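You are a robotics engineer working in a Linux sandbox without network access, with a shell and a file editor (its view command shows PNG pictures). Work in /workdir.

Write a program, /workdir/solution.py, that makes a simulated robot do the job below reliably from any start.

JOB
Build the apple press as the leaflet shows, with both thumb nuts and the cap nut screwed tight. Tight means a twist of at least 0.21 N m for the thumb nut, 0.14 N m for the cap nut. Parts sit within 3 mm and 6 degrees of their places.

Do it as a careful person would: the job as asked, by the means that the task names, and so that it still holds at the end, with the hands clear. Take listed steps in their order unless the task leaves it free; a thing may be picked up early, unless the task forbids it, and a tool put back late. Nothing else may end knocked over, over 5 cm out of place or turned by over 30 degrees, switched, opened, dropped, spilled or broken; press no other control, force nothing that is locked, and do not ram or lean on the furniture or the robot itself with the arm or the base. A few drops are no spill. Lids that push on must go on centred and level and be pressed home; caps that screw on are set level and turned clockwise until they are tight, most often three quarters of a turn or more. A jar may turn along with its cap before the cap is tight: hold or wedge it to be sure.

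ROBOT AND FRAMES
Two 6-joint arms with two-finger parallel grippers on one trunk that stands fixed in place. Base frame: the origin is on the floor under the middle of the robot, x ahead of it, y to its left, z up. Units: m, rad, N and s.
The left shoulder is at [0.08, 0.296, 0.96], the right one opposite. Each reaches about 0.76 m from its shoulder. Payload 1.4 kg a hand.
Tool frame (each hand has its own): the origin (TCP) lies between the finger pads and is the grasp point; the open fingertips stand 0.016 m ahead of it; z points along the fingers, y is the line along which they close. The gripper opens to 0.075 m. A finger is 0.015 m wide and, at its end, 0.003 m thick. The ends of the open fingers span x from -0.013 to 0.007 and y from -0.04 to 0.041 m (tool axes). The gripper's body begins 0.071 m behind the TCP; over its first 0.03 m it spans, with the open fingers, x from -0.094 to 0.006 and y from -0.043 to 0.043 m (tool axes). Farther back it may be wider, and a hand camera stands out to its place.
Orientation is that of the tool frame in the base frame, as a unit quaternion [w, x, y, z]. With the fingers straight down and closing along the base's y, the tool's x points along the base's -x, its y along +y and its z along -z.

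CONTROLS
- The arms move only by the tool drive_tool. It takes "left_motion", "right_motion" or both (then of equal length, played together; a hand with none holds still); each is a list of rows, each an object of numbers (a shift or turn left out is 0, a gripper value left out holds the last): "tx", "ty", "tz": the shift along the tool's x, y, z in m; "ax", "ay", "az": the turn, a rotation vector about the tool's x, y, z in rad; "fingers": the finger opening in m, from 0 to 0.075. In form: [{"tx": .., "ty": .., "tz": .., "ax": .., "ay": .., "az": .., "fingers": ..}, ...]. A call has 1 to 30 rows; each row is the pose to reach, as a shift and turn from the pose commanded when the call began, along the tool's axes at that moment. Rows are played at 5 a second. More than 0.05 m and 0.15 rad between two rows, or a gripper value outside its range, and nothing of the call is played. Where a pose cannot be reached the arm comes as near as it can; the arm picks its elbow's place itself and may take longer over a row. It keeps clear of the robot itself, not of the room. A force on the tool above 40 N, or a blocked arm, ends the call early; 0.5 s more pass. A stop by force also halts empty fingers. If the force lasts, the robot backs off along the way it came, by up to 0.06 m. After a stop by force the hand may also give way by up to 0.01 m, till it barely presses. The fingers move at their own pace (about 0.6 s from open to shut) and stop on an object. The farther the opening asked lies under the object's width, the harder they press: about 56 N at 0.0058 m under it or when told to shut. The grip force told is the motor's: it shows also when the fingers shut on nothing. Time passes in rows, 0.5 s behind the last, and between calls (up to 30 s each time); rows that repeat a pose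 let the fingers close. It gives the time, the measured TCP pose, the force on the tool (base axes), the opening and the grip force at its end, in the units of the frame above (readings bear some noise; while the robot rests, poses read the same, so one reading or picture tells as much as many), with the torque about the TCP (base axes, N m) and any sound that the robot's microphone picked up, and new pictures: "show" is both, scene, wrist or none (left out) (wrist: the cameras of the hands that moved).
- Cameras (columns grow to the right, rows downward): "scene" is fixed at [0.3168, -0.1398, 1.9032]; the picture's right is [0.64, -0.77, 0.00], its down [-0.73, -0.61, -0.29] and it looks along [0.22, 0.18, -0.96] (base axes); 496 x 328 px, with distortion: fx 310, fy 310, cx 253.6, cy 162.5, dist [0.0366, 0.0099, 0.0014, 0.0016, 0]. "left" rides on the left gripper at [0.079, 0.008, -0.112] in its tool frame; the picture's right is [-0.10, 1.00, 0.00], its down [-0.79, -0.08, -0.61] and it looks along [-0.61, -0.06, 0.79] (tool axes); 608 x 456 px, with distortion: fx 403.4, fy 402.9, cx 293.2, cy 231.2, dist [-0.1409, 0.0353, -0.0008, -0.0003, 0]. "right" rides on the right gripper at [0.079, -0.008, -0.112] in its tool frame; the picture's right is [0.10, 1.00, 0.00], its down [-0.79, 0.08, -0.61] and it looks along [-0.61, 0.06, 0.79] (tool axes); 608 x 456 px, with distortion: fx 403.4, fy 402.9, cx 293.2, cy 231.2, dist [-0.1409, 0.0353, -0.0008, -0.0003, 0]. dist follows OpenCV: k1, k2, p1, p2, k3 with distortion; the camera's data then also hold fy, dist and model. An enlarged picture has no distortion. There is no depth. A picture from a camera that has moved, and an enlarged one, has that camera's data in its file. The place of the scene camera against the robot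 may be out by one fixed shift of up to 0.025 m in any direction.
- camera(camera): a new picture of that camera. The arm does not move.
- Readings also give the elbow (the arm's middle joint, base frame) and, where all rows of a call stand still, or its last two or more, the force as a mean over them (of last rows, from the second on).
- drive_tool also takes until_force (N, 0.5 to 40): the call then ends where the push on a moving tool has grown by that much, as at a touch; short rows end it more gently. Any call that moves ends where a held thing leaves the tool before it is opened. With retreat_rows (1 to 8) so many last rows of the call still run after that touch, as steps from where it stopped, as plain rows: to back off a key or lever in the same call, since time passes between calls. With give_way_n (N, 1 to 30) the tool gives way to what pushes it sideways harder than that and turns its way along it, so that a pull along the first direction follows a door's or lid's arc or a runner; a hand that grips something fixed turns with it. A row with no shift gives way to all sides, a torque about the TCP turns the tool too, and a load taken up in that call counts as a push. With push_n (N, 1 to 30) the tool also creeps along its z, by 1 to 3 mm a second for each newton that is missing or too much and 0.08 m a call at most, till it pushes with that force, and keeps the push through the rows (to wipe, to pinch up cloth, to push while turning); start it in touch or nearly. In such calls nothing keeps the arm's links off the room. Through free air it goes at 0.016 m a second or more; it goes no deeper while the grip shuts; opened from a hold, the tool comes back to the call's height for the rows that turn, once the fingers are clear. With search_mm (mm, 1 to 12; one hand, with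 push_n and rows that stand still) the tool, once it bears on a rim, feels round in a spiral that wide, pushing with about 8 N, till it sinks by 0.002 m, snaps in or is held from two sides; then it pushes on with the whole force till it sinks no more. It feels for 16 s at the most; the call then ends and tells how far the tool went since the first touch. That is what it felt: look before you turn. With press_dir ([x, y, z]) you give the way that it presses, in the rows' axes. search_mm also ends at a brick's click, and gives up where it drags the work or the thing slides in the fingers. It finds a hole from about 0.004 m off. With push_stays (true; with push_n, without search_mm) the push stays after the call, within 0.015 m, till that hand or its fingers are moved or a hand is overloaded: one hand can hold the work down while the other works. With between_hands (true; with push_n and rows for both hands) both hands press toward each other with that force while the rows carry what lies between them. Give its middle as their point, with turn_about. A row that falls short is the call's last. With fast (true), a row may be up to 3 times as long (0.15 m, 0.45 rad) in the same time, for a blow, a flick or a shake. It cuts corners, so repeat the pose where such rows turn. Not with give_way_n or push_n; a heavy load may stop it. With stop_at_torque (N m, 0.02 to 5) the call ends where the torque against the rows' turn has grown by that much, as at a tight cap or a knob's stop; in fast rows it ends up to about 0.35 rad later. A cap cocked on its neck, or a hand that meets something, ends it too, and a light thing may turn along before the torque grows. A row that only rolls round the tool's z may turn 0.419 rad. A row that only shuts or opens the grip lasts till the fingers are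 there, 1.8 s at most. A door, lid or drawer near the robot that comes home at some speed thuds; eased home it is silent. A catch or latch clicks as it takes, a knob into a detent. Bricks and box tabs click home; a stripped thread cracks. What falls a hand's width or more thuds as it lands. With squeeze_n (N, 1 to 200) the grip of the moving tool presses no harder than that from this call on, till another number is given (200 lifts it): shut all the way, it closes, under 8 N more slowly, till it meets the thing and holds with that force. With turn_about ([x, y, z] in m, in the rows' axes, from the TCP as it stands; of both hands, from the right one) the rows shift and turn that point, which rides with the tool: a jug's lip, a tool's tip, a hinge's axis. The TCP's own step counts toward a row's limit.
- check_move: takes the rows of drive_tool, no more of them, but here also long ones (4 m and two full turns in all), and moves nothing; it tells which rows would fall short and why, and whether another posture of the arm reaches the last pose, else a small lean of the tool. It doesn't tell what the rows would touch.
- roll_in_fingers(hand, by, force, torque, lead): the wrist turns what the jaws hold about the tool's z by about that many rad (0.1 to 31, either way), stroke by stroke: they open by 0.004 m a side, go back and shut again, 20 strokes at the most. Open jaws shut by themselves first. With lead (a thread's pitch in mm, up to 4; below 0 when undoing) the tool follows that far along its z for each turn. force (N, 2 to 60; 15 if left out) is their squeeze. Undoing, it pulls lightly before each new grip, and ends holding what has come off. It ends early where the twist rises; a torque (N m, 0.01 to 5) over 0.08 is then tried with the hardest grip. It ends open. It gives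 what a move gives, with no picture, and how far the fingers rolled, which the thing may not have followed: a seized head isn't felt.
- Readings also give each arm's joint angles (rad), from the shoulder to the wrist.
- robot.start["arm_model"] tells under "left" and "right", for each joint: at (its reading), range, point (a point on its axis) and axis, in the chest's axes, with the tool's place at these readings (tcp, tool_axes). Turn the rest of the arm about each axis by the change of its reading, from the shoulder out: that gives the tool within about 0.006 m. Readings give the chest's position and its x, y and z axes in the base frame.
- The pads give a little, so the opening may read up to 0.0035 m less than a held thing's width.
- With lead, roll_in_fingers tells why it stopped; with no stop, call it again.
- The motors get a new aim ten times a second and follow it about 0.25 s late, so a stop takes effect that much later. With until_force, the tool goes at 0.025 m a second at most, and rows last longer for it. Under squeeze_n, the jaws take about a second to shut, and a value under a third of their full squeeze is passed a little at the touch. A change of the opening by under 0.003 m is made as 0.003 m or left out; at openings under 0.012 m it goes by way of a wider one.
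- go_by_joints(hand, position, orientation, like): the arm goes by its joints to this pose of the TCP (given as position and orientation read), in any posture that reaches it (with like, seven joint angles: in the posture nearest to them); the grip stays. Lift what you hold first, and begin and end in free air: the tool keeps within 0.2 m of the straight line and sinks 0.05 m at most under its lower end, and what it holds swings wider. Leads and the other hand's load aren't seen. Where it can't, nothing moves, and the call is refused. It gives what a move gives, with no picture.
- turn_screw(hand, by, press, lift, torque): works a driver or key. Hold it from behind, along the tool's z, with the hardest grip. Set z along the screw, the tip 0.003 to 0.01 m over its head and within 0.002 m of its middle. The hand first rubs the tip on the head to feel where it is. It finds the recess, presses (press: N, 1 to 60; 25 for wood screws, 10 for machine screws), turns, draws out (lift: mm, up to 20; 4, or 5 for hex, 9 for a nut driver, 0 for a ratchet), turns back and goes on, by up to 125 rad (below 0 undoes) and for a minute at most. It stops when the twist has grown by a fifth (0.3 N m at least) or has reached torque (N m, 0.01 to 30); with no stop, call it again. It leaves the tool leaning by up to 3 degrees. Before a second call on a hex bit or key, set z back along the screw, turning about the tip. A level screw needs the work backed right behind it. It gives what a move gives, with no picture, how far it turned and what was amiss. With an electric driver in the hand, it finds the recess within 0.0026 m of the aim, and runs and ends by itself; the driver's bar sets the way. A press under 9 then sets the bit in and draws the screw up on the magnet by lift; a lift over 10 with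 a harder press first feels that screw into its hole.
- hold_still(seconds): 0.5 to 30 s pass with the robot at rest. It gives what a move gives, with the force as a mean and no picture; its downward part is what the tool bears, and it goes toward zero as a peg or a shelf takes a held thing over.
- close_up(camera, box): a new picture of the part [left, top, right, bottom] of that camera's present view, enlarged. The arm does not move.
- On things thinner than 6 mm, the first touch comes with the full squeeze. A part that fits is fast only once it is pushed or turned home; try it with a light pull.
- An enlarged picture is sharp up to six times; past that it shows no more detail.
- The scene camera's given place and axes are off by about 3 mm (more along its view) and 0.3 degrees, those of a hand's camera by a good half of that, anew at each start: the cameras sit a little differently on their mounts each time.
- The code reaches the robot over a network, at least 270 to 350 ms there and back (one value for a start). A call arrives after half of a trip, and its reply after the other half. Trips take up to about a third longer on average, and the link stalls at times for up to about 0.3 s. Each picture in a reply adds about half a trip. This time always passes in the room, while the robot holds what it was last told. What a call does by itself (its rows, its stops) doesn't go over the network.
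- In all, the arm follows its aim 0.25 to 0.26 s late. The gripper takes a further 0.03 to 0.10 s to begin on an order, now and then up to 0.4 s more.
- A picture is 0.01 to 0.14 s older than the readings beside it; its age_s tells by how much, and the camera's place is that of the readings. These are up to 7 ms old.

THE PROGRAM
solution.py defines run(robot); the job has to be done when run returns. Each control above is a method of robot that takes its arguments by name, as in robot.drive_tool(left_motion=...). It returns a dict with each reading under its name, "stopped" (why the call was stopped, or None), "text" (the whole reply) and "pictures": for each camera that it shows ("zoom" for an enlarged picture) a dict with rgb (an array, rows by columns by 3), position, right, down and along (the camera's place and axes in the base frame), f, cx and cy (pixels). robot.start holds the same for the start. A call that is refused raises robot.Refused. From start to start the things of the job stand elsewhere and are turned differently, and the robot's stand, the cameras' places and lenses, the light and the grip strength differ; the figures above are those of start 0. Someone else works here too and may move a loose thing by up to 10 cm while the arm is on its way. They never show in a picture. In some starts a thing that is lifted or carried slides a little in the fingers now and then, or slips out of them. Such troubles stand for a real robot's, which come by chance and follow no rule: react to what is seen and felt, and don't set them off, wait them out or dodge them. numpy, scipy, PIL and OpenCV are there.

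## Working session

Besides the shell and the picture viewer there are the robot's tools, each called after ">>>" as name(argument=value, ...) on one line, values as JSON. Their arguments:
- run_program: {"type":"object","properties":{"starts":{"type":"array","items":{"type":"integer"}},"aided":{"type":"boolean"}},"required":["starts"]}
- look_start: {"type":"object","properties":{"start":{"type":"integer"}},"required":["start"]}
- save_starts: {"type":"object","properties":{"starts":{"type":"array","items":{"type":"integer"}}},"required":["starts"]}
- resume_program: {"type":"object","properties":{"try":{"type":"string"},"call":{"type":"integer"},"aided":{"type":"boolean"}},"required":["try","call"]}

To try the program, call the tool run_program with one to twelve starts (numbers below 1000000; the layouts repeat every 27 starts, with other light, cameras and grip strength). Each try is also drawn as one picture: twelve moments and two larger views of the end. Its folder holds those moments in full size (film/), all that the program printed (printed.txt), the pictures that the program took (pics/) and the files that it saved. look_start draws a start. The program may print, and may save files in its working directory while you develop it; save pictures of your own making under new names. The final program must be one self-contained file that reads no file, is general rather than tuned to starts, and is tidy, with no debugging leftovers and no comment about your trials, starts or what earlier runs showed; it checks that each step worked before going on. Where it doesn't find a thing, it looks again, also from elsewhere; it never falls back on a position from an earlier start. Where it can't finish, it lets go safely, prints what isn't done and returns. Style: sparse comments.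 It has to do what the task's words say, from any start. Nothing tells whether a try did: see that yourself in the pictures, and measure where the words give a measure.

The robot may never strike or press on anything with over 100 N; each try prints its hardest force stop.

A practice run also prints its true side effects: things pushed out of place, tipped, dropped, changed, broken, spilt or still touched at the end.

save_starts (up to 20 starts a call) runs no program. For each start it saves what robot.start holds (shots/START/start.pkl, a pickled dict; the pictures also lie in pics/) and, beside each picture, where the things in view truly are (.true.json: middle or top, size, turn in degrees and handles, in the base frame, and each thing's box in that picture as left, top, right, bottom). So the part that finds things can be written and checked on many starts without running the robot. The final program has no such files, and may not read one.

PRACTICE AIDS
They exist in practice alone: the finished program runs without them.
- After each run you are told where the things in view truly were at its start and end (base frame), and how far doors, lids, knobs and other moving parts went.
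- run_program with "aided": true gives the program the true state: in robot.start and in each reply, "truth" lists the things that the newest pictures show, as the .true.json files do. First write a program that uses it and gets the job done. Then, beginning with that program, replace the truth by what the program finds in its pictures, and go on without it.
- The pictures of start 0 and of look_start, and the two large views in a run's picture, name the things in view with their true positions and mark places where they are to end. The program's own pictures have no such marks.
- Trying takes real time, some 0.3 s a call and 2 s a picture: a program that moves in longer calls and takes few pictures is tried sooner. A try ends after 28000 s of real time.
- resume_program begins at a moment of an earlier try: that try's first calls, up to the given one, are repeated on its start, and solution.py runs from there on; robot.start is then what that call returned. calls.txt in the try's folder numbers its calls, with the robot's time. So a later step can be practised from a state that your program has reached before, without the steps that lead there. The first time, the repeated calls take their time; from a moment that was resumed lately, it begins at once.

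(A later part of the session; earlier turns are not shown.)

```bash
cd /workdir; cat src/f_arm.py
```

```text
# ---------------------------------------------------------------- the arms

JOINTS = [0, 1, 3, 4, 5, 6]
STIFFNESS = np.array([80, 80, 80, 10, 10, 10.0])
FRICTION = np.array([5.5, 5, 7, 7, 9.5, 10]) * 1e-3
BACKLASH = np.array([3.8, 1.4, 0.4, 0.3, 1.2, 1.2]) * 1e-3
WANDER = np.array([2.4, 1.6, 2.0, 2.0, 1.6, 1.6]) * 1e-3
SPRING = np.array([0, 0.5, 3.5, 2.5, 0.5, 0.5]) * 1e-3
SCATTER = np.array([3, 6, 5, 4.5, 2.5, 2.5]) * 1e-3
SHOULDER = np.eye(6)[1]
STRAIGHT_ELBOW = 0.24
ELBOW_ROOM = 0.095
PARKS = [(0.27, 0.36, 1.0), (0.22, 0.46, 1.03)]
OPEN = 75 * MM
SHORT = 'fell short'
HANDS = {}


def hand(opening):
    key = int(round(opening / MM))
    if key not in HANDS:
        HANDS[key] = hand_shape(key)
    return HANDS[key]


class Linkage:
    """Closed-form kinematics; links in the arm's plane are complex numbers."""

    def __init__(self, model, chest):
        q, self.range = np.array(model['at'])[JOINTS], np.array(model['range'])[JOINTS]
        if model['axis'][0][2] > 0:
            mirror, zero = np.array([-1, 1, 1, 1, -1, -1]), np.array([0, 0, 0, 0, np.pi, 0])
            q, self.range = zero + mirror * q, np.sort(zero + mirror * self.range.T, 0).T
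        self.range[2, 0] = STRAIGHT_ELBOW + 0.1
        points = np.array(model['point'])[JOINTS] + chest
        self.foot, plane = points[0], turn([0, 0, -q[0]])
        points, axis = (points - self.foot) @ plane, np.array(model['axis'])[JOINTS[4]] @ plane
        points[4] += axis * ((points[5] - points[4]) @ axis)
        c = points[:, 0] + 1j * points[:, 2]
        self.shoulder, self.links = c[1], np.diff(c[1:5]) * np.exp(1j * np.cumsum(q[1:4]))
        self.start = pose(np.array(model['tool_axes']).T, np.array(model['tcp']) + chest)
        self.tool = (self.start[:3, 3] - self.foot - plane @ (points[4] * [1, 0, 1])) @ self.start[:3, :3]

    def forward(self, q):
        """The tool's pose from the foot, and each joint's point and axis."""
        plane, pitch = turn([0, 0, -q[0]]), np.cumsum(q[1:4])
        c = np.cumsum(np.r_[0, self.shoulder, self.links * np.exp(-1j * pitch), 0])
        points = np.c_[c.real, np.zeros(6), c.imag] @ plane.T
        R = plane @ turn([0, pitch[2] - np.pi, 0]) @ turn([q[4] - np.pi / 2, 0, 0])
        axes = np.array([-UP, plane[:, 1], plane[:, 1], plane[:, 1], R[:, 0], R[:, 2]])
        R = R @ turn([0, 0, q[5]]) @ DOWN
        return pose(R, points[5] + R @ self.tool), points, axes

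    def inverse(self, T):
        """Joint angles for a pose from the foot, and by how far it is out of reach."""
        wrist = T[:3, 3] - T[:3, :3] @ self.tool
        heading = np.arctan2(wrist[1], wrist[0])
        M = turn([0, 0, -heading]) @ T[:3, :3] @ DOWN
        pitch = np.pi + np.arctan2(M[0, 2], M[2, 2])
        upper, fore, neck = self.links
        span = np.hypot(wrist[0], wrist[1]) + 1j * wrist[2] - neck * np.exp(-1j * pitch) - self.shoulder
        bend = np.arccos(np.clip((abs(span) ** 2 - abs(upper) ** 2 - abs(fore) ** 2) / (2 * abs(upper * fore)), -1, 1))
        elbow = bend + np.angle(fore / upper)
        shoulder = np.angle((upper + fore * np.exp(-1j * elbow)) / span)
        q = [-heading, shoulder, elbow, pitch - shoulder - elbow, np.arccos(np.clip(M[1, 2], -1, 1)),
             np.arctan2(M[1, 0], M[1, 1])]
        return np.array(q), max(abs(span) - abs(upper) - abs(fore), 0)


class Arm(Frame):
    """An arm's calibration, and moves that allow for its friction, play and softness."""

    def __init__(self, world, robot, side):
        start = robot.start
        self.world, self.robot, self.side, self.parent = world, robot, side, None
        self.sign = 1 if side == 'left' else -1
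        self.linkage = Linkage(start['arm_model'][side], np.array(start['chest position']))
        self.offsets, self.wander = np.zeros(6), np.zeros(6)
        self.base, self.end = pose(p=self.linkage.foot), pose()
        sd = np.r_[[0.025, 0.035, 0.035, 0.045, 0.03, 0.03], WANDER, [4 * MM] * 3, [0.01] * 3, [3 * MM] * 3, [0.02] * 3]
        self.states = world.add(self, np.diag(sd ** 2))
        picture = start['pictures'][side]
        self.mount = inv(self.linkage.start) @ camera_pose(picture)
        self.camera = Frame(world, self, self.mount, spread(1.7, 1.7, 0.25, 0.25))
        self.camera.name, self.camera.lens = side, Lens(picture)
        self.hand = Body(world, side + ' hand', hand(OPEN), self, pose(), np.zeros((6, 6)))
        self.q, self.play, self.drive = None, np.zeros(6), np.zeros(6)
        self.friction, self.bias, self.run = np.ones(6), np.array([0, -0.1, -0.05, 0, 0, 0]), np.zeros(6)
        self.doubt = np.tile(np.diag([0.2, 0.2]) ** 2, (6, 1, 1))
        self.extra = np.zeros((2, 6))
        self.held, self.adrift = None, False
        self.gripped = self.slide = self.origin = None
        self.take_readings(start)
        self.command = self.q.copy()
        world.arms.append(self)

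    # -- where it is

    @property
    def angles(self):
        return self.q - BACKLASH * self.play

    @property
    def T(self):
        return self.place(self.angles)

    def place(self, q):
        return self.base @ self.linkage.forward(q + self.offsets + self.wander)[0] @ self.end

    def solve(self, T):
        """Joint angles for a true pose, and how much room they leave to the limits."""
        q, short = self.linkage.inverse(inv(self.base) @ T @ inv(self.end))
        q = q - self.offsets - self.wander
        room = min((q - self.linkage.range[:, 0]).min(), (self.linkage.range[:, 1] - q).min())
        return q, min(room, -10 * short) if short else room

    def jacobian(self):
        T, points, axes = self.linkage.forward(self.angles + self.offsets + self.wander)
        T = T @ self.end
        joints = np.c_[np.cross(axes, T[:3, 3] - points) @ T[:3, :3], axes @ T[:3, :3]].T
        J = np.zeros((6, len(self.world.P)))
        J[:, self.states] = np.c_[joints, joints, adjoint(inv(T)), np.eye(6)]
        return J

    def correct(self, dx):
        self.offsets, self.wander = self.offsets + dx[:6], self.wander + dx[6:12]
        self.base, self.end = self.base @ exp(dx[12:18]), self.end @ exp(dx[18:])

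    def forget(self, share):
        """Part of the small error that the calibration cannot explain is drawn anew."""
        i, keep, P = slice(self.states.start + 6, self.states.start + 12), np.sqrt(np.ones(6) - share), self.world.P
        self.wander = self.wander * keep
        P[i] *= keep[:, None]
        P[:, i] *= keep
        P[i, i] += np.diag(share * WANDER ** 2)

    def balls(self, q=None):
        """Spheres that cover the arm behind the gripper's body."""
        T, points, _ = self.linkage.forward((self.angles if q is None else q) + self.offsets)
        wrist = apply(T @ self.end, np.array([[-44, 0, -100], [-44, 0, -135], [82, 0, -118], [50, 0, -112]]) * MM)
        links = np.vstack([np.linspace(points[k], points[k + 1], 5)[1:] for k in (1, 2)])
        centres = np.vstack([wrist, links, points[4], points[4] + 0.04 * (T[:3, :3] @ [-1, 0, 0])])
        return apply(self.base, centres), np.r_[32, 32, 18, 8, [42] * 8, 38, 34] * MM

    def take_readings(self, reply):
        T = pose(from_quaternion(reply[self.side + '_orientation']), reply[self.side + '_position'])
        q = self.linkage.inverse(moved(T, -self.linkage.foot))[0]
        if self.q is not None:
            self.play = np.clip(self.play + (q - self.q) / BACKLASH, -1, 1)
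        self.q, self.width = q, reply[self.side + '_grip_width']
        self.hand.shape, self.shut = hand(self.width), reply[self.side + '_grasp_force'] > 5

    # -- moving

    def give(self, q, force, point, torque=(0, 0, 0)):
        """How far the joints must be led for the hand to exert a force at a point of the tool."""
        T, points, axes = self.linkage.forward(q + self.offsets)
        return (np.cross(axes, apply(T, point) - points) @ force + axes @ np.array(torque, float)) / STIFFNESS

    def drag(self, q, load):
        """The lead that overcomes each joint's friction, which grows with its load."""
        T, points, axes = self.linkage.forward(q + self.offsets)
        centres = [(points[1] + points[2]) / 2, (points[2] + points[3]) / 2, points[4], apply(T, np.array([-0.03, 0, -0.08]))]
        masses = np.array([[1.4, 1, 0.8, 0.8]] * 2 + [[0, 1, 0.8, 0.8], [0, 0, 0.8, 0.8]] + [[0, 0, 0, 0.8]] * 2)
        weight = 9.81 * np.cross(axes, masses @ centres - masses.sum(1)[:, None] * points)[:, 2]
        return FRICTION + 0.145 * np.abs(weight / STIFFNESS + load)

    def load(self, q):
        """The lead that carries what the hand holds."""
        if not self.held:
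            return np.zeros(6)
        return self.give(q, 9.81 * self.held.mass * UP, apply(self.held.rel, self.held.shape.centre))

    def commands(self, start, path, lead=None):
        """What to ask of the joints so that they keep to a path; lead is added to press on something."""
        rows = []
        for k, (q, step) in enumerate(zip(path, np.diff([start] + list(path), axis=0))):
            self.drive = np.clip(self.drive + step / 0.0015, -1, 1)
            self.run = np.where(self.run * self.drive < 0, 0, self.run) + step
            load = self.load(q) + (0 if lead is None else lead[k])
            rows.append(q + load + BACKLASH * self.drive + self.drag(q, load) * (self.friction * self.drive + self.bias))
        return rows

    def follow(self, path, fingers=None, lead=None, hold=2, **options):
        steps, rows = np.diff([self.angles] + list(path), axis=0), self.commands(self.angles, path, lead)
        # A call that ends with the command far ahead of the hand is taken for a blocked one.
        slack, load = norm((self.place(rows[-1]) - self.place(path[-1]))[:3, 3]) > 0.065, self.load(path[-1])
        rest = rows[-1:] * 2 + [path[-1] + load + self.drag(path[-1], load) * self.bias] if slack else []
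        reply = self.send(rows + rows[-1:] * hold + rest, fingers, **options)
        if lead is None and reply['stopped'] not in (None, SHORT):
            raise Setback(f'the {self.side} arm met something')
        if lead is None and not (reply['stopped'] or slack) and np.abs(path[-1] - self.angles).max() > 0.02:
            reply = self.send(rows[-1:] * 2)
        travel, sure = np.abs(steps).sum(), (self.run * self.drive > 0.012) & (np.abs(self.drive) == 1)
        self.forget(np.r_[0.1 if travel < 0.2 and sure[0] else 0.6, [1 - np.exp(-travel / 0.5) * 0.95] * 5])
        self.extra *= np.exp(-travel)
        if lead is None and not self.adrift:
            self.play = np.where(sure, self.drive, self.play)
            miss = (path[-1] - self.angles) / self.drag(path[-1], load)
            self.learn(sure & (np.abs(steps.sum(0)) > 0.004), miss, travel)
        if slack:
            self.drive, self.run = np.zeros(6), np.zeros(6)
        return reply

    def nudge(self, step, lead=0.0):
        """Turns some joints a little; all end with their command in the middle of their friction."""
        way, goal, joints = np.sign(step), self.angles + step, np.arange(6)
        side, load = (way > 0).astype(int), self.load(goal)
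        drag = self.drag(goal, load + lead)
        rest = np.where(way == 0, self.q, goal + BACKLASH * way) + load + drag * self.bias
        rest = np.where((way == 0) & (self.drive == 0), self.command, rest)
        led = rest + lead + way * (drag * self.friction + SPRING + self.extra[side, joints])
        first = np.where(way == 0, rest, (self.command + led) / 2)
        reply = self.send([first] + [led] * 3 + [rest] if way.any() else [rest])
        self.drive, self.run = np.zeros(6), np.zeros(6)
        self.forget(np.r_[0.3 * abs(way[0]), [0.03] * 5])
        short = (goal - self.angles) * way
        if not np.any(lead):
            more = np.clip(0.35 * short, -0.005, 0.003) + 0.001 * (short > 0.7 * np.abs(step))
            self.extra[side, joints] = np.minimum(self.extra[side, joints] + more, 0.016)
        return reply

    def learn(self, sure, miss, travel):
        """Tracks each joint's friction and sag from how far it fell short."""
        for j in range(6):
            P, h = self.doubt[j], np.array([self.drive[j], 1.0])
            P += np.eye(2) * 0.015 ** 2 * (1 + 2 * travel)
            if sure[j] and abs(miss[j]) < 1.2:
                gain = P @ h / (h @ P @ h + 0.25 ** 2)
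                self.friction[j] += gain[0] * miss[j]
                self.bias[j] += gain[1] * miss[j]
                P -= np.outer(gain, h @ P)

    def send(self, commands, fingers=None, **options):
        rows, openings, (low, high) = [], [], self.linkage.range.T
        for q, opening in zip(commands, np.broadcast_to(fingers, len(commands))):
            last, q = rows[-1] if rows else self.command, np.clip(q, low - 0.02, high)
            step = log(inv(self.linkage.forward(last)[0]) @ self.linkage.forward(q)[0])
            n = int(max(norm(step[:3]) / 0.047, norm(step[3:]) / 0.14) / (3 if options.get('fast') else 1)) + 1
            rows += list(np.linspace(last, q, n + 1)[1:])
            openings += [{} if opening is None else {'fingers': float(opening)}] * n
        for i in range(0, len(rows), 30):
            origin = inv(self.linkage.forward(self.command)[0])
            motion = [dict(zip(('tx', 'ty', 'tz', 'ax', 'ay', 'az'), map(float, log(origin @ self.linkage.forward(q)[0]))),
                           **opening) for q, opening in zip(rows[i:i + 30], openings[i:])]
            reply = self.robot.drive_tool(**{self.side + '_motion': motion}, **options)
            self.command = rows[i:i + 30][-1]
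            self.world.take_readings(reply)
            if reply['stopped']:
                for arm in self.world.arms:
                    arm.command, arm.drive, arm.adrift = arm.q.copy(), np.zeros(6), True
            elif self.side + ' hand out of reach' in reply['text']:
                self.command = self.q + self.drag(self.q, 0) * (self.friction * self.drive + self.bias)
                reply['stopped'], self.adrift = SHORT, True
            if reply['stopped']:
                break
        if self.held and reply['stopped']:
            self.world.take_readings(self.robot.hold_still(seconds=0.8))
        if self.held and self.width < self.gripped / 2:
            body, self.held = self.held, None
            body.attach(None)
            raise Lost(body)
        return reply

    def anchor(self):
        """After a stop the commanded pose is known only roughly, so it is set anew."""
        if self.adrift:
            T = moved(self.linkage.forward(self.command)[0], self.linkage.foot)
            with suppress(self.robot.Refused):
                self.world.take_readings(self.robot.go_by_joints(hand=self.side, position=T[:3, 3].tolist(),
                                                                 orientation=to_quaternion(T[:3, :3])))
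                self.adrift = False

    def timed(self, waypoints, speed=1.0):
        """Rows along the waypoints, with rounded corners and a soft start and stop."""
        def cost(Q):
            T = [self.linkage.forward(q)[0] for q in Q]
            steps = np.array([log(inv(A) @ B) for A, B in zip(T, T[1:])])
            return np.max([norm(steps[:, :3]) / 0.04, norm(steps[:, 3:]) / 0.12,
                           np.abs(np.diff(Q, axis=0)).max(1) / 0.15], 0) + 1e-6

        def resample(Q, at):
            along = np.r_[0, np.cumsum(cost(Q))]
            return np.array([np.interp(at(along[-1]), along, column) for column in Q.T]).T

        def profile(length):
            n = int(np.ceil(min(length / speed + 2.5, np.sqrt(10 * length / speed) + 9 * (length > 2.5 * speed))))
            k = np.arange(n) + 0.5
            v = np.minimum(np.minimum(k, n - k) / 2.5, 1)
            return length * np.cumsum(v) / v.sum()

        Q = resample(np.array(waypoints), lambda length: np.linspace(0, length, int(2 * length) + 6))
        for _ in range(3):
            Q[1:-1] = (Q[:-2] + 2 * Q[1:-1] + Q[2:]) / 4
        return resample(Q, profile)

    def line(self, goal, speed=0.4):
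        n = int(norm(goal[:3, 3] - self.T[:3, 3]) / 0.01) + 2
        solved = [self.solve(between(self.T, goal, t)) for t in np.linspace(0, 1, n)]
        if min(room for _, room in solved[1:]) < -0.02:
            raise Setback('out of reach')
        return self.timed([q for q, _ in solved], speed)

    def glide(self, goal, speed=0.4, **options):
        return self.follow(self.line(goal, speed), **options)

    def rise(self, height, speed=0.4):
        """Goes straight up, as far as the reach allows."""
        self.anchor()
        while height > 0.005 and self.solve(moved(self.T, height * UP))[1] < -0.01:
            height -= 0.005
        return self.glide(moved(self.T, height * UP), speed)

    def steer(self, point, goal):
        """A short move of a point of the tool, for which the two hand joints rest."""
        ways = np.array([[1, 0, 0, 0, 0, 0], [0, 1, 0, -1, 0, 0], [0, 0, 1, -1, 0, 0]], float)
        q, start, path = self.angles, apply(self.T, point), []
        for share in np.linspace(0, 1, int(norm(goal - start) / 0.004) + 3)[1:]:
            for _ in range(2):
                at = apply(self.place(q), point)
                J = np.array([apply(self.place(q + 1e-4 * way), point) - at for way in ways]).T / 1e-4
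                q = q + np.linalg.solve(J, start + share * (goal - start) - at) @ ways
            path.append(q)
        if (q - self.angles)[0] * self.drive[0] < 0 and abs(q - self.angles)[0] < 0.0012:
            path = [np.r_[self.angles[0], q[1:]] for q in path]
        self.drive[4:] = 0
        return self.follow(path)

    def push(self, path, forces, point, **options):
        return self.follow(path, lead=self.leads(path, forces, point), **options)

    def leads(self, path, forces, point):
        return [self.give(q, force, point) for q, force in zip(path, np.broadcast_to(forces, (len(path), 3)))]

    def relax(self):
        self.drive = np.ones(6)
        return self.nudge(np.zeros(6))

    def grip(self, opening):
        return self.send([self.command], opening)

    # -- keeping clear

    def cover(self, q, opening, held, step):
        """Points and spheres that stand for the arm and what it holds."""
        T, shape = self.place(q), self.hand.shape if opening is None else hand(opening)
        centres, radii = self.balls(q)
        P = [apply(T, shape.skin(step))]
        if held is None and self.held:
            held = self.held.shape, self.held.rel
        if held:
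            P.append(apply(T @ held[1], held[0].skin(9 * MM)))
        P = np.vstack(P)
        return np.vstack([P, centres]), np.r_[np.zeros(len(P)), radii]

    def clearance(self, q, opening=None, ignore=(), cap=0.03, held=None):
        """The least gap to the table and to the things on it."""
        P, sizes = self.cover(q, opening, held, (7 if cap > 0.01 else 4) * MM)
        gap = min(cap, (P[:, 2] - sizes).min() - self.world.floor)
        low, high = (P - sizes[:, None]).min(0), (P + sizes[:, None]).max(0)
        for body in self.world.bodies:
            if body is not self.held and body not in ignore:
                B = body.T
                middle = apply(B, body.shape.centre)
                if norm(np.clip(middle, low, high) - middle) < body.shape.radius + cap:
                    near = norm(P - middle) < body.shape.radius + cap + sizes
                    gap = min(gap, body.shape.distance(apply(inv(B), P[near]), sizes[near], cap))
        return gap

    def apart(self, q, opening=None, theirs=None):
        """The least gap to the other arm."""
        A, a = self.cover(q, opening, None, 0.02)
        B, b = self.other.cover(self.other.angles if theirs is None else theirs, None, None, 0.02)
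        return (cdist(A, B) - a[:, None] - b).min()

    @property
    def other(self):
        return self.world.arms[self.world.arms[0] is self]

    def raised(self, q, height, back=0.0):
        """The same hand higher up, drawn in as far as the reach demands."""
        T = self.place(q)
        inward = (self.linkage.foot - T[:3, 3]) * [1, 1, 0]
        for pull in back + np.arange(0, 0.2, 0.02):
            new, room = self.solve(moved(T, height * UP + pull * inward / norm(inward)))
            if room > 0.02:
                return new
        return q - [0, 2 * height, 0, 0, 0, 0]

    def route(self, goal, opening=None, margin=0.018, detours=0):
        self.anchor()
        start = self.angles
        ends = [(self.place(q), max(self.clearance(q, opening), -0.004) - 0.003) for q in (start, goal)]
        z, chance = np.array([T[2, 3] for T, _ in ends]), np.random.default_rng(0)
        shy = min([ELBOW_ROOM] + [self.apart(q, opening) - 0.005 for q in (start, goal)[:1 + bool(detours)]])

        def free(path):
            Q = np.vstack([start, path])
            Q = np.vstack([Q[1:-1], (Q[1:] + Q[:-1]) / 2])
            for q in chance.permutation(Q):
                p = self.place(q)[:3, 3]
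                need = min([margin] + [gap + 0.12 * max(norm(p - T[:3, 3]) - 0.03, 0) for T, gap in ends])
                if self.clearance(q, opening, cap=margin + MM) < need or self.apart(q, opening) < shy:
                    return False
            return True

        plans = [[start, goal]]
        for back in (0, 0.06, 0.14):
            for extra in (0, 0.03, 0.06, 0.1, 0.15, 0.2):
                heights = z.max() + extra - z
                plans.append([start, self.raised(start, heights[0], back), self.raised(goal, heights[1], back), goal])
                if back:
                    plans.append([start, self.raised(start, heights[0])] + plans[-1][1:3]
                                 + [self.raised(goal, heights[1]), goal])
        for _ in range(detours):
            shares, moves = np.r_[0, np.sort(chance.random(2)), 1], 0.2 * chance.random((4, 2)) ** [[2], [1], [1], [2]]
            plans.append([start, *(self.raised(start + t * (goal - start), *move) for t, move in zip(shares, moves)), goal])
        plans.sort(key=lambda plan: np.abs(np.diff(plan, axis=0)).max(1).sum())
        for plan in plans:
            path = self.timed(plan)
            if free(path):
                return path
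        return None

    def travel(self, goal, fingers=None, alone=False):
        (q, room), opening = self.solve(goal), max(fingers or 0, self.width)
        if room < 0:
            raise Setback('out of reach')
        path = self.route(q, opening)
        for place in () if alone or self.other.shut else PARKS:
            if path is None:
                with suppress(Setback):
                    self.other.park(place, alone=True)
                path = self.route(q, opening)
        for margin, detours in ((0.014, 50), (0.006, 150)):
            path = self.route(q, opening, margin, detours) if path is None else path
        if path is None:
            raise Setback('no free way')
        self.follow(path, fingers)
        if norm((self.T - goal)[:3, 3]) > 0.025:
            raise Setback(f'the {self.side} arm fell short')

    def park(self, place=PARKS[0], alone=False):
        goal = leaning(np.array(place) * [1, self.sign, 1], self.sign * 15 * DEG, 10 * DEG)
        if np.abs(self.solve(goal)[0] - self.angles).max() > 0.1:
            self.travel(goal, alone=alone)

    def make_room(self, poses):
        if min(self.apart(self.solve(T)[0]) for T in poses) < ELBOW_ROOM:
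            self.other.park()
```

```bash
cd /workdir; cat src/j_screw.py src/g_see.py
```

```text
# ---------------------------------------------------------------- screwing

class Screwing:
    """Puts a nut on its stud and turns it home, stroke by stroke, with a leaning hand."""

    def __init__(self, handler, task, grip):
        self.handler, self.task, self.grip = handler, task, grip
        self.arm, self.nut, self.seat = task.arm, task.bodies[0], task.seats[0]
        self.first, self.last = task.stroke(grip)
        self.span, self.wide = self.first - self.last, grip.width + 0.028
        self.poses = [task.tool(grip, heading) for heading in np.linspace(self.first, self.last, 4)]
        note('screw', self.arm.side, self.nut.name, f'pitch {self.grip.pitch / DEG:.0f}', self.first / DEG, self.last / DEG)  # dev

    def twist(self, speed, **options):
        """Turns the hand, as it stands, clockwise round the stud; tells how far it got."""
        arm, stud, start = self.arm, self.task.stud, self.arm.T
        path = [arm.solve(flat(*stud, -a) @ flat(*-stud) @ start)[0] for a in np.linspace(0, self.span, 14)]
        reply = arm.push(arm.timed(path, speed), -2 * UP, PAD, hold=1, fast=True, **options)
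        note('  twist', round(self.span / DEG), round(yaw_of(start @ inv(arm.T)) / DEG), reply['stopped'], reply[arm.side + '_wrist_torque'])  # dev
        return yaw_of(start @ inv(arm.T)), reply['stopped'] or ''

    def sweep(self, start, end, heights, speed):
        headings, heights = np.linspace(start, end, 11), np.interp(np.arange(11), [0, 2, 8, 10], heights)
        return self.arm.timed([self.arm.solve(self.task.tool(self.grip, a, z))[0] for a, z in zip(headings, heights)], speed)

    def way_back(self, start, height):
        return self.sweep(start, self.first, height + np.array([0, 8, 8, 0]) * MM, 2.3)

    def regrip(self, height):
        """Opens the fingers and takes them back to where a stroke begins."""
        arm = self.arm
        arm.grip(self.wide)
        arm.anchor()
        arm.follow(self.way_back(self.first + yaw_of(arm.T @ inv(self.poses[0])), height), hold=1, fast=True)

    def suppose(self, height, doubt):
        """Takes the nut to be on its stud at about this height."""
        yaw = -yaw_of(self.task.frame() @ self.seat)
        self.nut.put(self.task.parent, self.seat @ flat(z=height, yaw=yaw), spread(0.3, doubt, 0.3, 0.01))

    def gauge(self, height, doubt):
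        """Measures how far the nut stands over its seat."""
        handler, world, placing = self.handler, self.handler.world, (self.task, self.nut, self.seat)
        handler.jolted(self.task)
        self.suppose(height, doubt)
        views = handler.views(*placing)
        if any([world.observe(view, self.nut).good for view in views]):
            for view, mark in product(views, self.task.marks):
                world.observe(view, mark)
        elif not handler.watch(*placing):
            raise Lost(self.nut)
        return handler.error(*placing)[2]

    def catch(self, seat):
        """Sets the nut on, gives it one stroke, and tries with a light pull whether the thread has it."""
        handler, task, arm = self.handler, self.task, self.arm
        handler.take(arm, self.nut, self.grip)
        handler.approach(task, self.nut, seat, *self.poses)
        for aim in AIMS:
            placing = task, self.nut, seat @ aim
            handler.line_up(*placing, task.entry)
            handler.swing(*placing, task.entry - 0.006, 1)
            self.twist(1.6)
            if handler.swing(*placing, task.entry + 0.009) < task.entry + 0.003:
                return handler.let_go(task, self.nut, self.grip, flat(z=task.entry - MM) @ self.seat)
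            arm.glide(handler.aim(*placing, task.entry + 0.02), 1)
        raise Setback(f'the {self.nut.name} does not catch its thread')

    def spin(self, height):
        """One quick stroke and back, from open fingers to open fingers."""
        arm = self.arm
        forth, back = self.sweep(self.first, self.last, [height] * 4, 3.3), self.way_back(self.last, height)
        forth = [arm.command] + arm.commands(arm.angles, forth, arm.leads(forth, -1 * UP, PAD))
        back = forth[-1:] + arm.commands(arm.solve(self.task.tool(self.grip, self.last, height))[0], back)
        reply = arm.send(forth + back, [0] * len(forth) + [self.wide] * len(back), fast=True)
        note('  spin', round(height / MM, 1), ((arm.T - self.task.tool(self.grip, self.first, height))[:3, 3] / MM).round(1), f'real {LOG[-1][3]:.0f}')  # dev
        if reply['stopped']:
            self.regrip(height)

    def tighten(self):
        """Turns till the twist stops the hand, and stops it again early in the next stroke."""
        snug = False
        for _ in range(int(10 * np.pi / self.span)):
            if not self.handler.close(self.arm, self.grip):
                raise Lost(self.nut)
            angle, stop = self.twist(1.2 if snug else 2, stop_at_torque=self.task.torque + 0.14)
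            if snug and 'torque' in stop and angle < 0.27 * self.span + 5 * DEG:
                return
            snug = 'torque' in stop
            self.regrip(0)
        if not snug:
            raise Setback(f'the {self.nut.name} does not get tight')

    def drive(self):
        arm, task, grip = self.arm, self.task, self.grip
        height = self.handler.error(task, self.nut, self.seat)[2]
        self.suppose(height, 1.5)
        arm.make_room(self.poses)
        self.handler.reach(arm, self.nut, Grip(grip.point / MM, self.first, grip.pitch, grip.width / MM, 9))
        height = self.handler.error(task, self.nut, self.seat)[2]
        for _ in range(3):
            height = self.gauge(height, 1.2)
            note('  height', round(height / MM, 2))  # dev
            if height < 1.2 * task.thread:
                break
            for height in np.arange(height, 0.5 * task.thread, -task.thread * self.span / (2 * np.pi)):
                self.spin(height)
            arm.forget(0.9)
        self.tighten()
        arm.grip(self.wide)
        arm.rise(0.025)
        if self.gauge(0.5 * MM, 1.5) > IN_PLACE:
            raise Setback(f'the {self.nut.name} is stuck above its seat')
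        self.nut.seat = self.seat
# ---------------------------------------------------------------- looking

class Eyes:
    """Takes pictures and folds what they show into the estimate."""

    def __init__(self, world, robot):
        self.world, self.robot = world, robot
        picture = robot.start['pictures']['scene']
        self.scene = Frame(world, None, camera_pose(picture), spread(13, 13, 0.35, 0.35))
        self.scene.name, self.scene.lens = 'scene', Lens(picture)

    def shoot(self, camera, points=None, border=15):
        """A picture, enlarged as far as the points still fit in."""
        lens, picture = camera.lens, None
        if points is not None:
            uv = np.clip(lens.pixels(apply(inv(camera.T), np.array(points))), 0, lens.size)
            share = np.clip(((np.ptp(uv, axis=0) + 2 * border) / lens.size).max(), 0.22, 1)
            if share < 0.85:
                size = share * lens.size
                corner = np.clip((uv.min(0) + uv.max(0) - size) / 2, 1, lens.size - size - 1)
                box = [int(round(c)) for c in np.r_[corner, corner + size]]
                picture = self.robot.close_up(camera=camera.name, box=box)['pictures']['zoom']
        picture = picture or self.robot.camera(camera=camera.name)['pictures'][camera.name]
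        if camera.parent:
            camera.parent.forget(0.02)
        return View(picture, camera)

    def register(self, view, marks):
        """Matches the things that should be in place, and again with more doubt if they are not."""
        matches = [self.world.observe(view, mark) for mark in marks]
        if sum(match.count * (1 if match.good else -1) for match in matches) < -60:
            view.camera.parent.forget(0.9)
            marks[0].loosen(spread(3, 0.1, 0.05, 1.5))
            matches = [self.world.observe(view, mark) for mark in marks]
        return matches

    def look(self, camera, bodies, points=None, border=15):
        view = self.shoot(camera, points, border)
        return [self.world.observe(view, body) for body in bodies]


def viewpoint(arm, target, distance, heading, steep, roll=0.0):
    """The tool pose from which the camera has the target in front of the fingers."""
    sight = leaning((0, 0, 0), heading, steep)[:3, 2]
    T = pose(turn(roll * sight)) @ leaning((0, 0, 0), heading, steep - 25 * DEG)
    return moved(T, target - distance * sight - apply(T, arm.mount[:3, 3]))


def go_and_see(arm, target, distance, steep, swing=0.0, roll=0.0, fingers=None):
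    """Moves the camera to the free viewpoint nearest to the one asked for (angles in degrees)."""
    ahead = np.arctan2(*(target - arm.linkage.foot)[1::-1])
    choices = sorted(product((0, 0.04, -0.03, 0.08, 0.13), (0, 7, -7, 15, -15, 25, -25, 35), (0, 15, -15, 30, -30)),
                     key=lambda c: (c[0] / 0.04) ** 2 + (c[1] / 10) ** 2 + (c[2] / 15) ** 2)
    tries = 0
    for far, lean, aside in choices:
        q, room = arm.solve(viewpoint(arm, target, distance + far, ahead + (swing + aside) * DEG,
                                      (steep + lean) * DEG, roll * DEG))
        if room > 0.15 and tries < 5 and arm.clearance(q, fingers) > 0.02 and arm.apart(q, fingers) > ELBOW_ROOM:
            path, tries = arm.route(q, max(fingers or 0, arm.width)), tries + 1
            if path is not None:
                return arm.follow(path, fingers)
    raise Setback('no free viewpoint')


def stand_by(arm, points, theirs, elsewhere=False):
    """Takes the idle arm to where its camera sees most of the points, across the other camera's view."""
    target, camera = points.mean(0), arm.camera
    ahead, other = (np.arctan2(*(target - p)[1::-1]) for p in (arm.linkage.foot, arm.other.camera.T[:3, 3]))

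    def worth(q):
        if min(arm.apart(q, None, their) for their in [None] + theirs) < ELBOW_ROOM + 0.01:
            return -np.inf
        T = arm.place(q) @ camera.rel
        stale = elsewhere and norm((T - camera.T)[:3, 3]) < 0.1
        C, sight = apply(inv(T), points), target - T[:3, 3]
        seen = camera.lens.inside(camera.lens.pixels(C), 40) & ~arm.world.screens(camera, None, T)(C)
        seen &= ~arm.hand.shape.hides(apply(camera.rel, C), camera.rel[:3, 3], 8 * MM)
        across = abs(np.sin(np.arctan2(sight[1], sight[0]) - other)) * norm(sight[:2]) / norm(sight)
        return seen.mean() * (1.5 + across) - 1.2 * norm(sight) - stale

    choices = [arm.solve(viewpoint(arm, target, distance, ahead + swing * DEG, steep * DEG))
               for distance, steep, swing in product((0.33, 0.42), (35, 48, 60, 70), (-40, -20, 0, 20, 40))]
    choices = sorted(((worth(q), q) for q, room in choices if room > 0.15), key=lambda choice: -choice[0])
    present = worth(arm.angles)
    note('  stand by', round(present, 2), [round(c[0], 2) for c in choices[:4]])  # dev
    for value, q in choices[:12]:
        if value <= present + 0.2:
            break
        path = arm.route(q) if arm.clearance(q) > 0.02 else None
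        if path is not None:
            arm.follow(path)
            break


def corners(body):
    return apply(body.T, body.shape.corners)
```

```bash
cd /workdir; cat src/j_handle.py
```

```text
# ---------------------------------------------------------------- handling

BITE = 3.5 * MM
IN_PLACE = 2.4 * MM
CENTRED = 1.8 * MM
AIMS = [pose()] * 3 + [flat(x, y) for x, y in ngon(1.4 * MM, 4)[[0, 2, 1, 3]]] + [pose()] * 2


class Handler:
    """Picks parts up and sets them in, guided by the cameras."""

    def __init__(self, world, eyes):
        self.world, self.eyes = world, eyes

    def confirm(self, arm, body):
        bodies = [body.parent, body] if body.parent else [body]
        if not self.eyes.look(arm.camera, bodies, corners(body), 30)[-1].good:
            raise Lost(body)

    def reach(self, arm, body, grip):
        arm.make_room([body.T @ grip.T, moved(body.T @ grip.T, 0.08 * UP)])
        arm.travel(moved(body.T @ grip.T, STANDOFF * UP), grip.opening)
        self.confirm(arm, body)
        if norm((body.T @ grip.T - arm.T)[:2, 3]) > 2 * MM:
            arm.glide(moved(body.T @ grip.T, 0.7 * STANDOFF * UP), 0.25)
            self.confirm(arm, body)
        goal = body.T @ grip.T
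        arm.glide(moved(goal, MM * UP), 0.25)
        for _ in range(2):
            note('reach miss', ((arm.T - goal)[:3, 3] / MM).round(1), mmdeg(inv(goal) @ arm.T)[3:])  # dev
            if norm((goal - arm.T)[:3, 3]) < 2.5 * MM:
                return
            arm.steer(np.zeros(3), goal[:3, 3])
        if norm((goal - arm.T)[:3, 3]) > 4 * MM:
            arm.rise(STANDOFF)
            raise Setback(f'the fingers met something at the {body.name}')

    def close(self, arm, grip):
        reply = arm.grip(0)
        note('closed', round(arm.width / MM, 1), 'of', grip.width / MM, reply[arm.side + '_grasp_force'])  # dev
        return abs(arm.width - grip.width + 1.5 * MM) < 3.5 * MM

    def take(self, arm, body, grip):
        body.tried.append(grip)
        self.reach(arm, body, grip)
        G = flat(*grip.point, grip.heading)
        pads = inv(grip.T) @ G
        askew = log(inv(arm.T @ pads) @ body.T @ G)
        if not self.close(arm, grip):
            arm.grip(grip.opening)
            arm.rise(STANDOFF)
            raise Lost(body)
        A = adjoint(G)
        arm.origin = Task(arm, [body], [grip], body.parent, [body.nominal], np.array(body.mouths) / MM, force=2,
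                          marks=[body.parent] if body.parent else [], play=spread(2, 0.5, 0.7, 2))
        body.haunts = [(body.parent, body.nominal)]
        body.put(arm, pads @ exp(askew * [1, 0, 1, 0, 1, grip.round]) @ inv(G),
                 A @ spread((1.5, 0.35), 1.5, (0.8, 2), 0.5 + 1.5 * grip.round) @ A.T)
        arm.slide = A @ spread((1, 0.03), 1, (0.1, 1.5), 0.05 + 0.5 * grip.round) @ A.T
        arm.held, arm.gripped = body, arm.width
        arm.rise(lift(body))

    def error(self, task, body, seat):
        """The part's offset from its seat, in the seat's frame."""
        return log(inv(task.frame() @ seat) @ body.T)

    def aim(self, task, body, seat, height):
        return task.frame() @ flat(z=height) @ seat @ inv(body.rel)

    def views(self, task, body, seat):
        points = np.vstack([corners(body), apply(task.frame() @ seat, level(ngon(0.03, 8), 0))])
        return [self.eyes.shoot(arm.camera, points, 25) for arm in (task.arm.other, task.arm)]

    def watch(self, task, body, seat):
        """Measures the part against its seat with both hand cameras; tells whether it was seen."""
        views = self.views(task, body, seat)
        for view in views:
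            self.eyes.register(view, task.marks)
        seen = [self.world.observe(view, body).good for view in views]
        T, A = body.relative(task.parent)  # dev
        note('  error', mmdeg(inv(seat) @ T), 'sd', np.sqrt(np.diag(A @ self.world.P @ A.T)) / np.r_[[MM] * 3, [DEG] * 3])  # dev
        return any(seen)

    def track(self, task, body, seat, doubt):
        """Finds the part in the hand, where it may have slid."""
        for share in (doubt, 25):
            body.loosen(share * task.arm.slide)
            if self.watch(task, body, seat):
                return
        raise Setback(f'the {body.name} cannot be made out in the hand')

    @staticmethod
    def jolted(task):
        for mark in task.marks:
            mark.loosen(mark.kind.rattle)

    def lower(self, task, body, seat, height, force, speed=0.2):
        arm = task.arm
        path = arm.line(self.aim(task, body, seat, height), speed)
        path = np.vstack([path, path[-1:]])
        reply = arm.push(path, np.outer(np.linspace(0, 1, len(path) + 1)[1:] ** 2, -force * UP), body.rel[:3, 3])
        note('  lowered to', round(height / MM, 1), force, mmdeg(exp(self.error(task, body, seat))), reply[arm.side + '_contact_force'])  # dev
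        return self.error(task, body, seat)[2]

    def arc(self, task, body, seat, height, q=None):
        """Where the shoulder alone would bring the part at a height: its turn, the miss, and the joints' bearing on it."""
        arm, goal = task.arm, inv(task.frame() @ flat(z=height) @ seat)
        q = start = arm.angles if q is None else q

        def miss(q):
            return log(goal @ arm.place(q) @ body.rel)

        for _ in range(2):
            J = np.array([miss(q + 1e-4 * unit) - miss(q) for unit in np.eye(6)]).T / 1e-4
            q = q - SHOULDER * miss(q)[2] / J[2, 1]
        return q - start, miss(q), J - np.outer(J[:, 1], J[2]) / J[2, 1]

    def hover(self, task, body, seat, height):
        arm = task.arm
        arm.anchor()
        q = arm.solve(self.aim(task, body, seat, height))[0]
        q += self.arc(task, body, seat, task.over(height), q)[0]
        arm.follow(arm.timed([arm.angles, q], 0.3))
        if height == task.entry and norm((arm.place(q) - arm.T)[:3, 3]) > 0.013:
            note('  hooked', (arm.place(q) - arm.T)[:3, 3] / MM)  # dev
            arm.rise(0.025)
            arm.follow(arm.timed([arm.angles, q], 0.3))
        arm.relax()

    def trim(self, task, body, seat, height):
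        """Nudges as few joints as will do until the shoulder's arc meets the seat; tells how far it was off."""
        arm, first = task.arm, None
        for count in range(10):
            _, miss, J = self.arc(task, body, seat, height)
            note('  trim', mmdeg(exp(miss)), 'at', round((self.error(task, body, seat)[2] - height) / MM, 1))  # dev
            miss, J = miss / task.leeway, J / task.leeway[:, None]
            first = norm(miss) if first is None else first
            if norm(miss) < 1 + 0.15 * max(count - 4, 0):
                break
            best = np.inf, None
            for pick in product((0, 1), (0,), (0, 1), (0, 1), (0, 1), (0, 1)):
                if any(pick):
                    A = J * pick
                    step = np.linalg.solve(A.T @ A + 30 * np.eye(6), -A.T @ miss) * pick
                    score = norm(miss + A @ step) ** 2 + 0.15 * ((A * SCATTER) ** 2).sum()
                    best = min(best, (score, step), key=lambda choice: choice[0])
            rise = self.arc(task, body, seat, task.over(height), arm.angles + best[1])[0]
            step = best[1] + rise * (abs(rise[1]) > task.over(height) - height)
            before = arm.angles  # dev
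            arm.nudge(step)
            note('    nudge', (step * 1000).round(1), ((arm.angles - before) * 1000).round(1))  # dev
        return first

    def swing(self, task, body, seat, height, force=0.0):
        """Lowers the part by the shoulder alone, the only move that keeps to its path."""
        arm = task.arm
        lead = SHOULDER * arm.give(arm.angles, -force * UP, body.rel[:3, 3])
        arm.nudge(self.arc(task, body, seat, height)[0], lead)
        note('  swung to', round(height / MM, 1), force, mmdeg(exp(self.error(task, body, seat))))  # dev
        return self.error(task, body, seat)[2]

    def line_up(self, task, body, seat, height):
        self.hover(task, body, seat, height)
        for doubt in (1, 0):
            self.track(task, body, seat, doubt)
            if self.trim(task, body, seat, height) < 3:
                break

    def approach(self, task, body, seat, *later):
        arm = task.arm
        arm.make_room([*later] + [self.aim(task, body, seat, height) for height in (task.release, task.entry + 0.05)])
        above = self.aim(task, body, seat, task.entry + 1.7 * task.hover)
        arm.travel(moved(above, self.way_out(arm, above)))
        body.haunts.append((task.parent, seat))
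        self.take_stock(task, body, seat, later)

    def take_stock(self, task, body, seat, later=(), elsewhere=False):
        """Brings the idle hand's camera to the seat and measures everything afresh."""
        arm, mouth = task.arm, task.frame() @ flat(z=task.entry) @ seat
        rim = level(1.1 * body.shape.corners[body.shape.corners[:, 2] < 1.5 * MM, :2], MM)
        stand_by(arm.other, np.vstack([apply(mouth, rim), apply(mouth, rim + 0.012 * UP), apply(body.T, rim)]),
                 [arm.solve(T)[0] for T in (self.aim(task, body, seat, task.release), *later)], elsewhere)
        self.jolted(task)
        self.track(task, body, seat, 4)

    def enter(self, task, body, seat, mouth):
        """Brings the part past a height at which it can catch."""
        for k, aim in enumerate(AIMS):
            if k in (2, 7):
                self.take_stock(task, body, seat, elsewhere=True)
            placing = task, body, seat @ aim
            self.line_up(*placing, mouth)
            depth = mouth - self.swing(*placing, mouth - 0.008, 0.5)
            if 0.4 * BITE < depth < BITE:
                depth = mouth - self.swing(*placing, mouth - 0.009, 1)
            self.jolted(task)
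            if depth > BITE:
                return
            self.swing(*placing, task.over(mouth))
        raise Setback(f'the {body.name} does not go in')

    @staticmethod
    def way_out(arm, T):
        """The shortest free, straight way from a pose to where the part has room to be a little off."""
        least = min(arm.clearance(arm.solve(T)[0]) - 1.5 * MM, 5 * MM)
        ways = [UP] + [np.r_[way, rise] for rise in (0.9, 0.4) for way in ngon(np.sqrt(1 - rise ** 2), 12)]
        best = 0.0, 0 * UP
        for length in np.arange(0, 0.15, 0.01):
            for way in ways[:1 if length == 0 else None]:
                q, room = arm.solve(moved(T, length * way))
                gap = arm.clearance(q, cap=0.013) if room > 0.04 else -1
                if gap > 0.012:
                    return length * way
                if gap < least:
                    ways = [other for other in ways if other is not way]
                elif gap > best[0] + MM:
                    best = gap, length * way
        return best[1]

    def press_home(self, task, body, seat):
        placing, home = (task, body, seat, task.release), 1.5 * task.release + 3 * MM
        if not task.centred and self.lower(*placing, task.force) < home:
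            return
        for more in (0, 3, 6):
            self.line_up(*placing)
            if self.swing(*placing, task.force + more) < home:
                return
        raise Setback(f'the {body.name} jams')

    def let_go(self, task, body, grip, seat):
        arm = task.arm
        arm.relax()
        arm.held = None
        body.put(task.parent, seat, task.play)
        body.mouths = task.mouths
        arm.grip(grip.loose)
        self.jolted(task)
        arm.rise(min(task.entry - task.release + 0.015, 0.045), 0.25)

    def misfit(self, task, body, seat):
        """How far the released part is from its seat, as a share of what may pass."""
        for k, doubt in enumerate((task.play, task.play, spread(3, 5, 4, 4))):
            if k == 1:
                go_and_see(task.arm, apply(task.frame() @ seat, body.shape.centre), 0.28, 40)
            body.put(task.parent, seat, doubt)
            if self.watch(task, body, seat):
                error = self.error(task, body, seat)
                return max(norm(error[:3]) / (CENTRED if task.centred else IN_PLACE), norm(error[3:]) / (4.5 * DEG))
        raise Lost(body)

    def install(self, task, body, grip, seat):
        self.approach(task, body, seat)
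        for mouth in task.mouths:
            self.enter(task, body, seat, mouth)
        self.press_home(task, body, seat)
        self.let_go(task, body, grip, seat)

    def fit(self, task):
        """Sets a part in, and does it over while it sits badly and can be gripped again."""
        body = task.bodies[0]
        for tries_left in (3, 2, 1, 0):
            if body.parent is task.parent:
                misfit = self.misfit(task, body, body.nominal)
                (tell if misfit > 0.7 else note)('  placed', body.name, mmdeg(inv(body.nominal) @ body.rel))  # dev
                if misfit < 1 or not tries_left or not task.feasible():
                    break
            body, grip, seat = task.plan()
            note('plan', task.arm.side, body.name, f'cost {task.cost:.1f} pitch {grip.pitch / DEG:.0f} width {grip.width / MM}', grip.point)  # dev
            task.bodies = [body]
            self.take(task.arm, body, grip)
            self.install(task, body, grip, seat)
        if misfit > 2:
            raise Setback(f'the {body.name} does not sit in its place')
        body.seat = body.nominal

    def straighten(self, task):
        """Turns a seated part back into line without lifting it."""
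        arm, (body, grip, seat) = task.arm, task.plan()
        self.reach(arm, body, grip)
        if self.close(arm, grip):
            arm.glide(task.frame() @ seat @ inv(body.T) @ arm.T, 0.2)
            arm.relax()
            body.put(task.parent, seat, task.play)
        arm.grip(grip.opening)
        arm.rise(STANDOFF)

    def set_down(self, task, body, grip, seat):
        task.arm.travel(self.aim(task, body, seat, task.entry + 0.01))
        self.lower(task, body, seat, 0, task.force)
        self.let_go(task, body, grip, seat)

    def carry(self, task):
        body, grip, seat = task.plan()
        note('carry', body.name, f'cost {task.cost:.1f} pitch {grip.pitch / DEG:.0f}', mmdeg(seat))  # dev
        self.take(task.arm, body, grip)
        self.set_down(task, body, grip, seat)
        self.confirm(task.arm, body)
        body.tried.clear()

    def empty(self, arm):
        """Puts back what the hand holds, or opens it if it grips something fixed."""
        arm.anchor()
        if arm.held:
            task = arm.origin
            if arm.clearance(arm.angles) < 5 * MM:
                arm.rise(0.04)
            (self.install if task.parent else self.set_down)(task, arm.held, task.grips[0], task.seats[0])
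        elif arm.shut:
            arm.grip(min(arm.width + 0.012, OPEN))

    def lay_down(self, arm, spot):
        """Lets go of a part on the table, however it hangs in the hand."""
        body = arm.held
        drop = np.r_[spot - apply(body.T, body.shape.centre)[:2], TABLE - corners(body)[:, 2].min()]
        goal = moved(arm.T, drop)
        arm.travel(moved(goal, STANDOFF * UP))
        arm.push(arm.line(goal, 0.2), -2 * UP, PAD)
        arm.relax()
        body.attach(None)
        arm.held = None
        arm.grip(min(arm.width + 0.015, OPEN))
        arm.rise(STANDOFF)

    def haul(self, body, force, arm, grip, poses):
        self.reach(arm, body, grip)
        if self.close(arm, grip):
            shift = arm.T[:3, 3] - (poses[0] @ grip.T)[:3, 3]
            path = arm.timed([arm.solve(moved(T @ grip.T, shift))[0] for T in poses], 0.3)
            path = np.vstack([[arm.angles] * 2, path, path[-1:], path[-1:]])
            way = (poses[-1] @ grip.T - poses[0] @ grip.T)[:3, 3]
            share = np.interp(np.arange(len(path)), [-1, 2, len(path) - 4, len(path) - 1], [0, 1, 1, 0])
            reply = arm.push(path, np.outer(share, force * way / norm(way)), PAD)
            note('hauled', mmdeg(inv(poses[-1] @ grip.T) @ arm.T), reply[arm.side + '_contact_force'])  # dev
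            arm.relax()
            body.put(None, moved(poses[-1], (arm.T - poses[-1] @ grip.T)[:3, 3] * [1, 1, 0]), spread(8, 0.3, 0.05, 5))
        arm.grip(grip.opening)
        arm.rise(STANDOFF)
```

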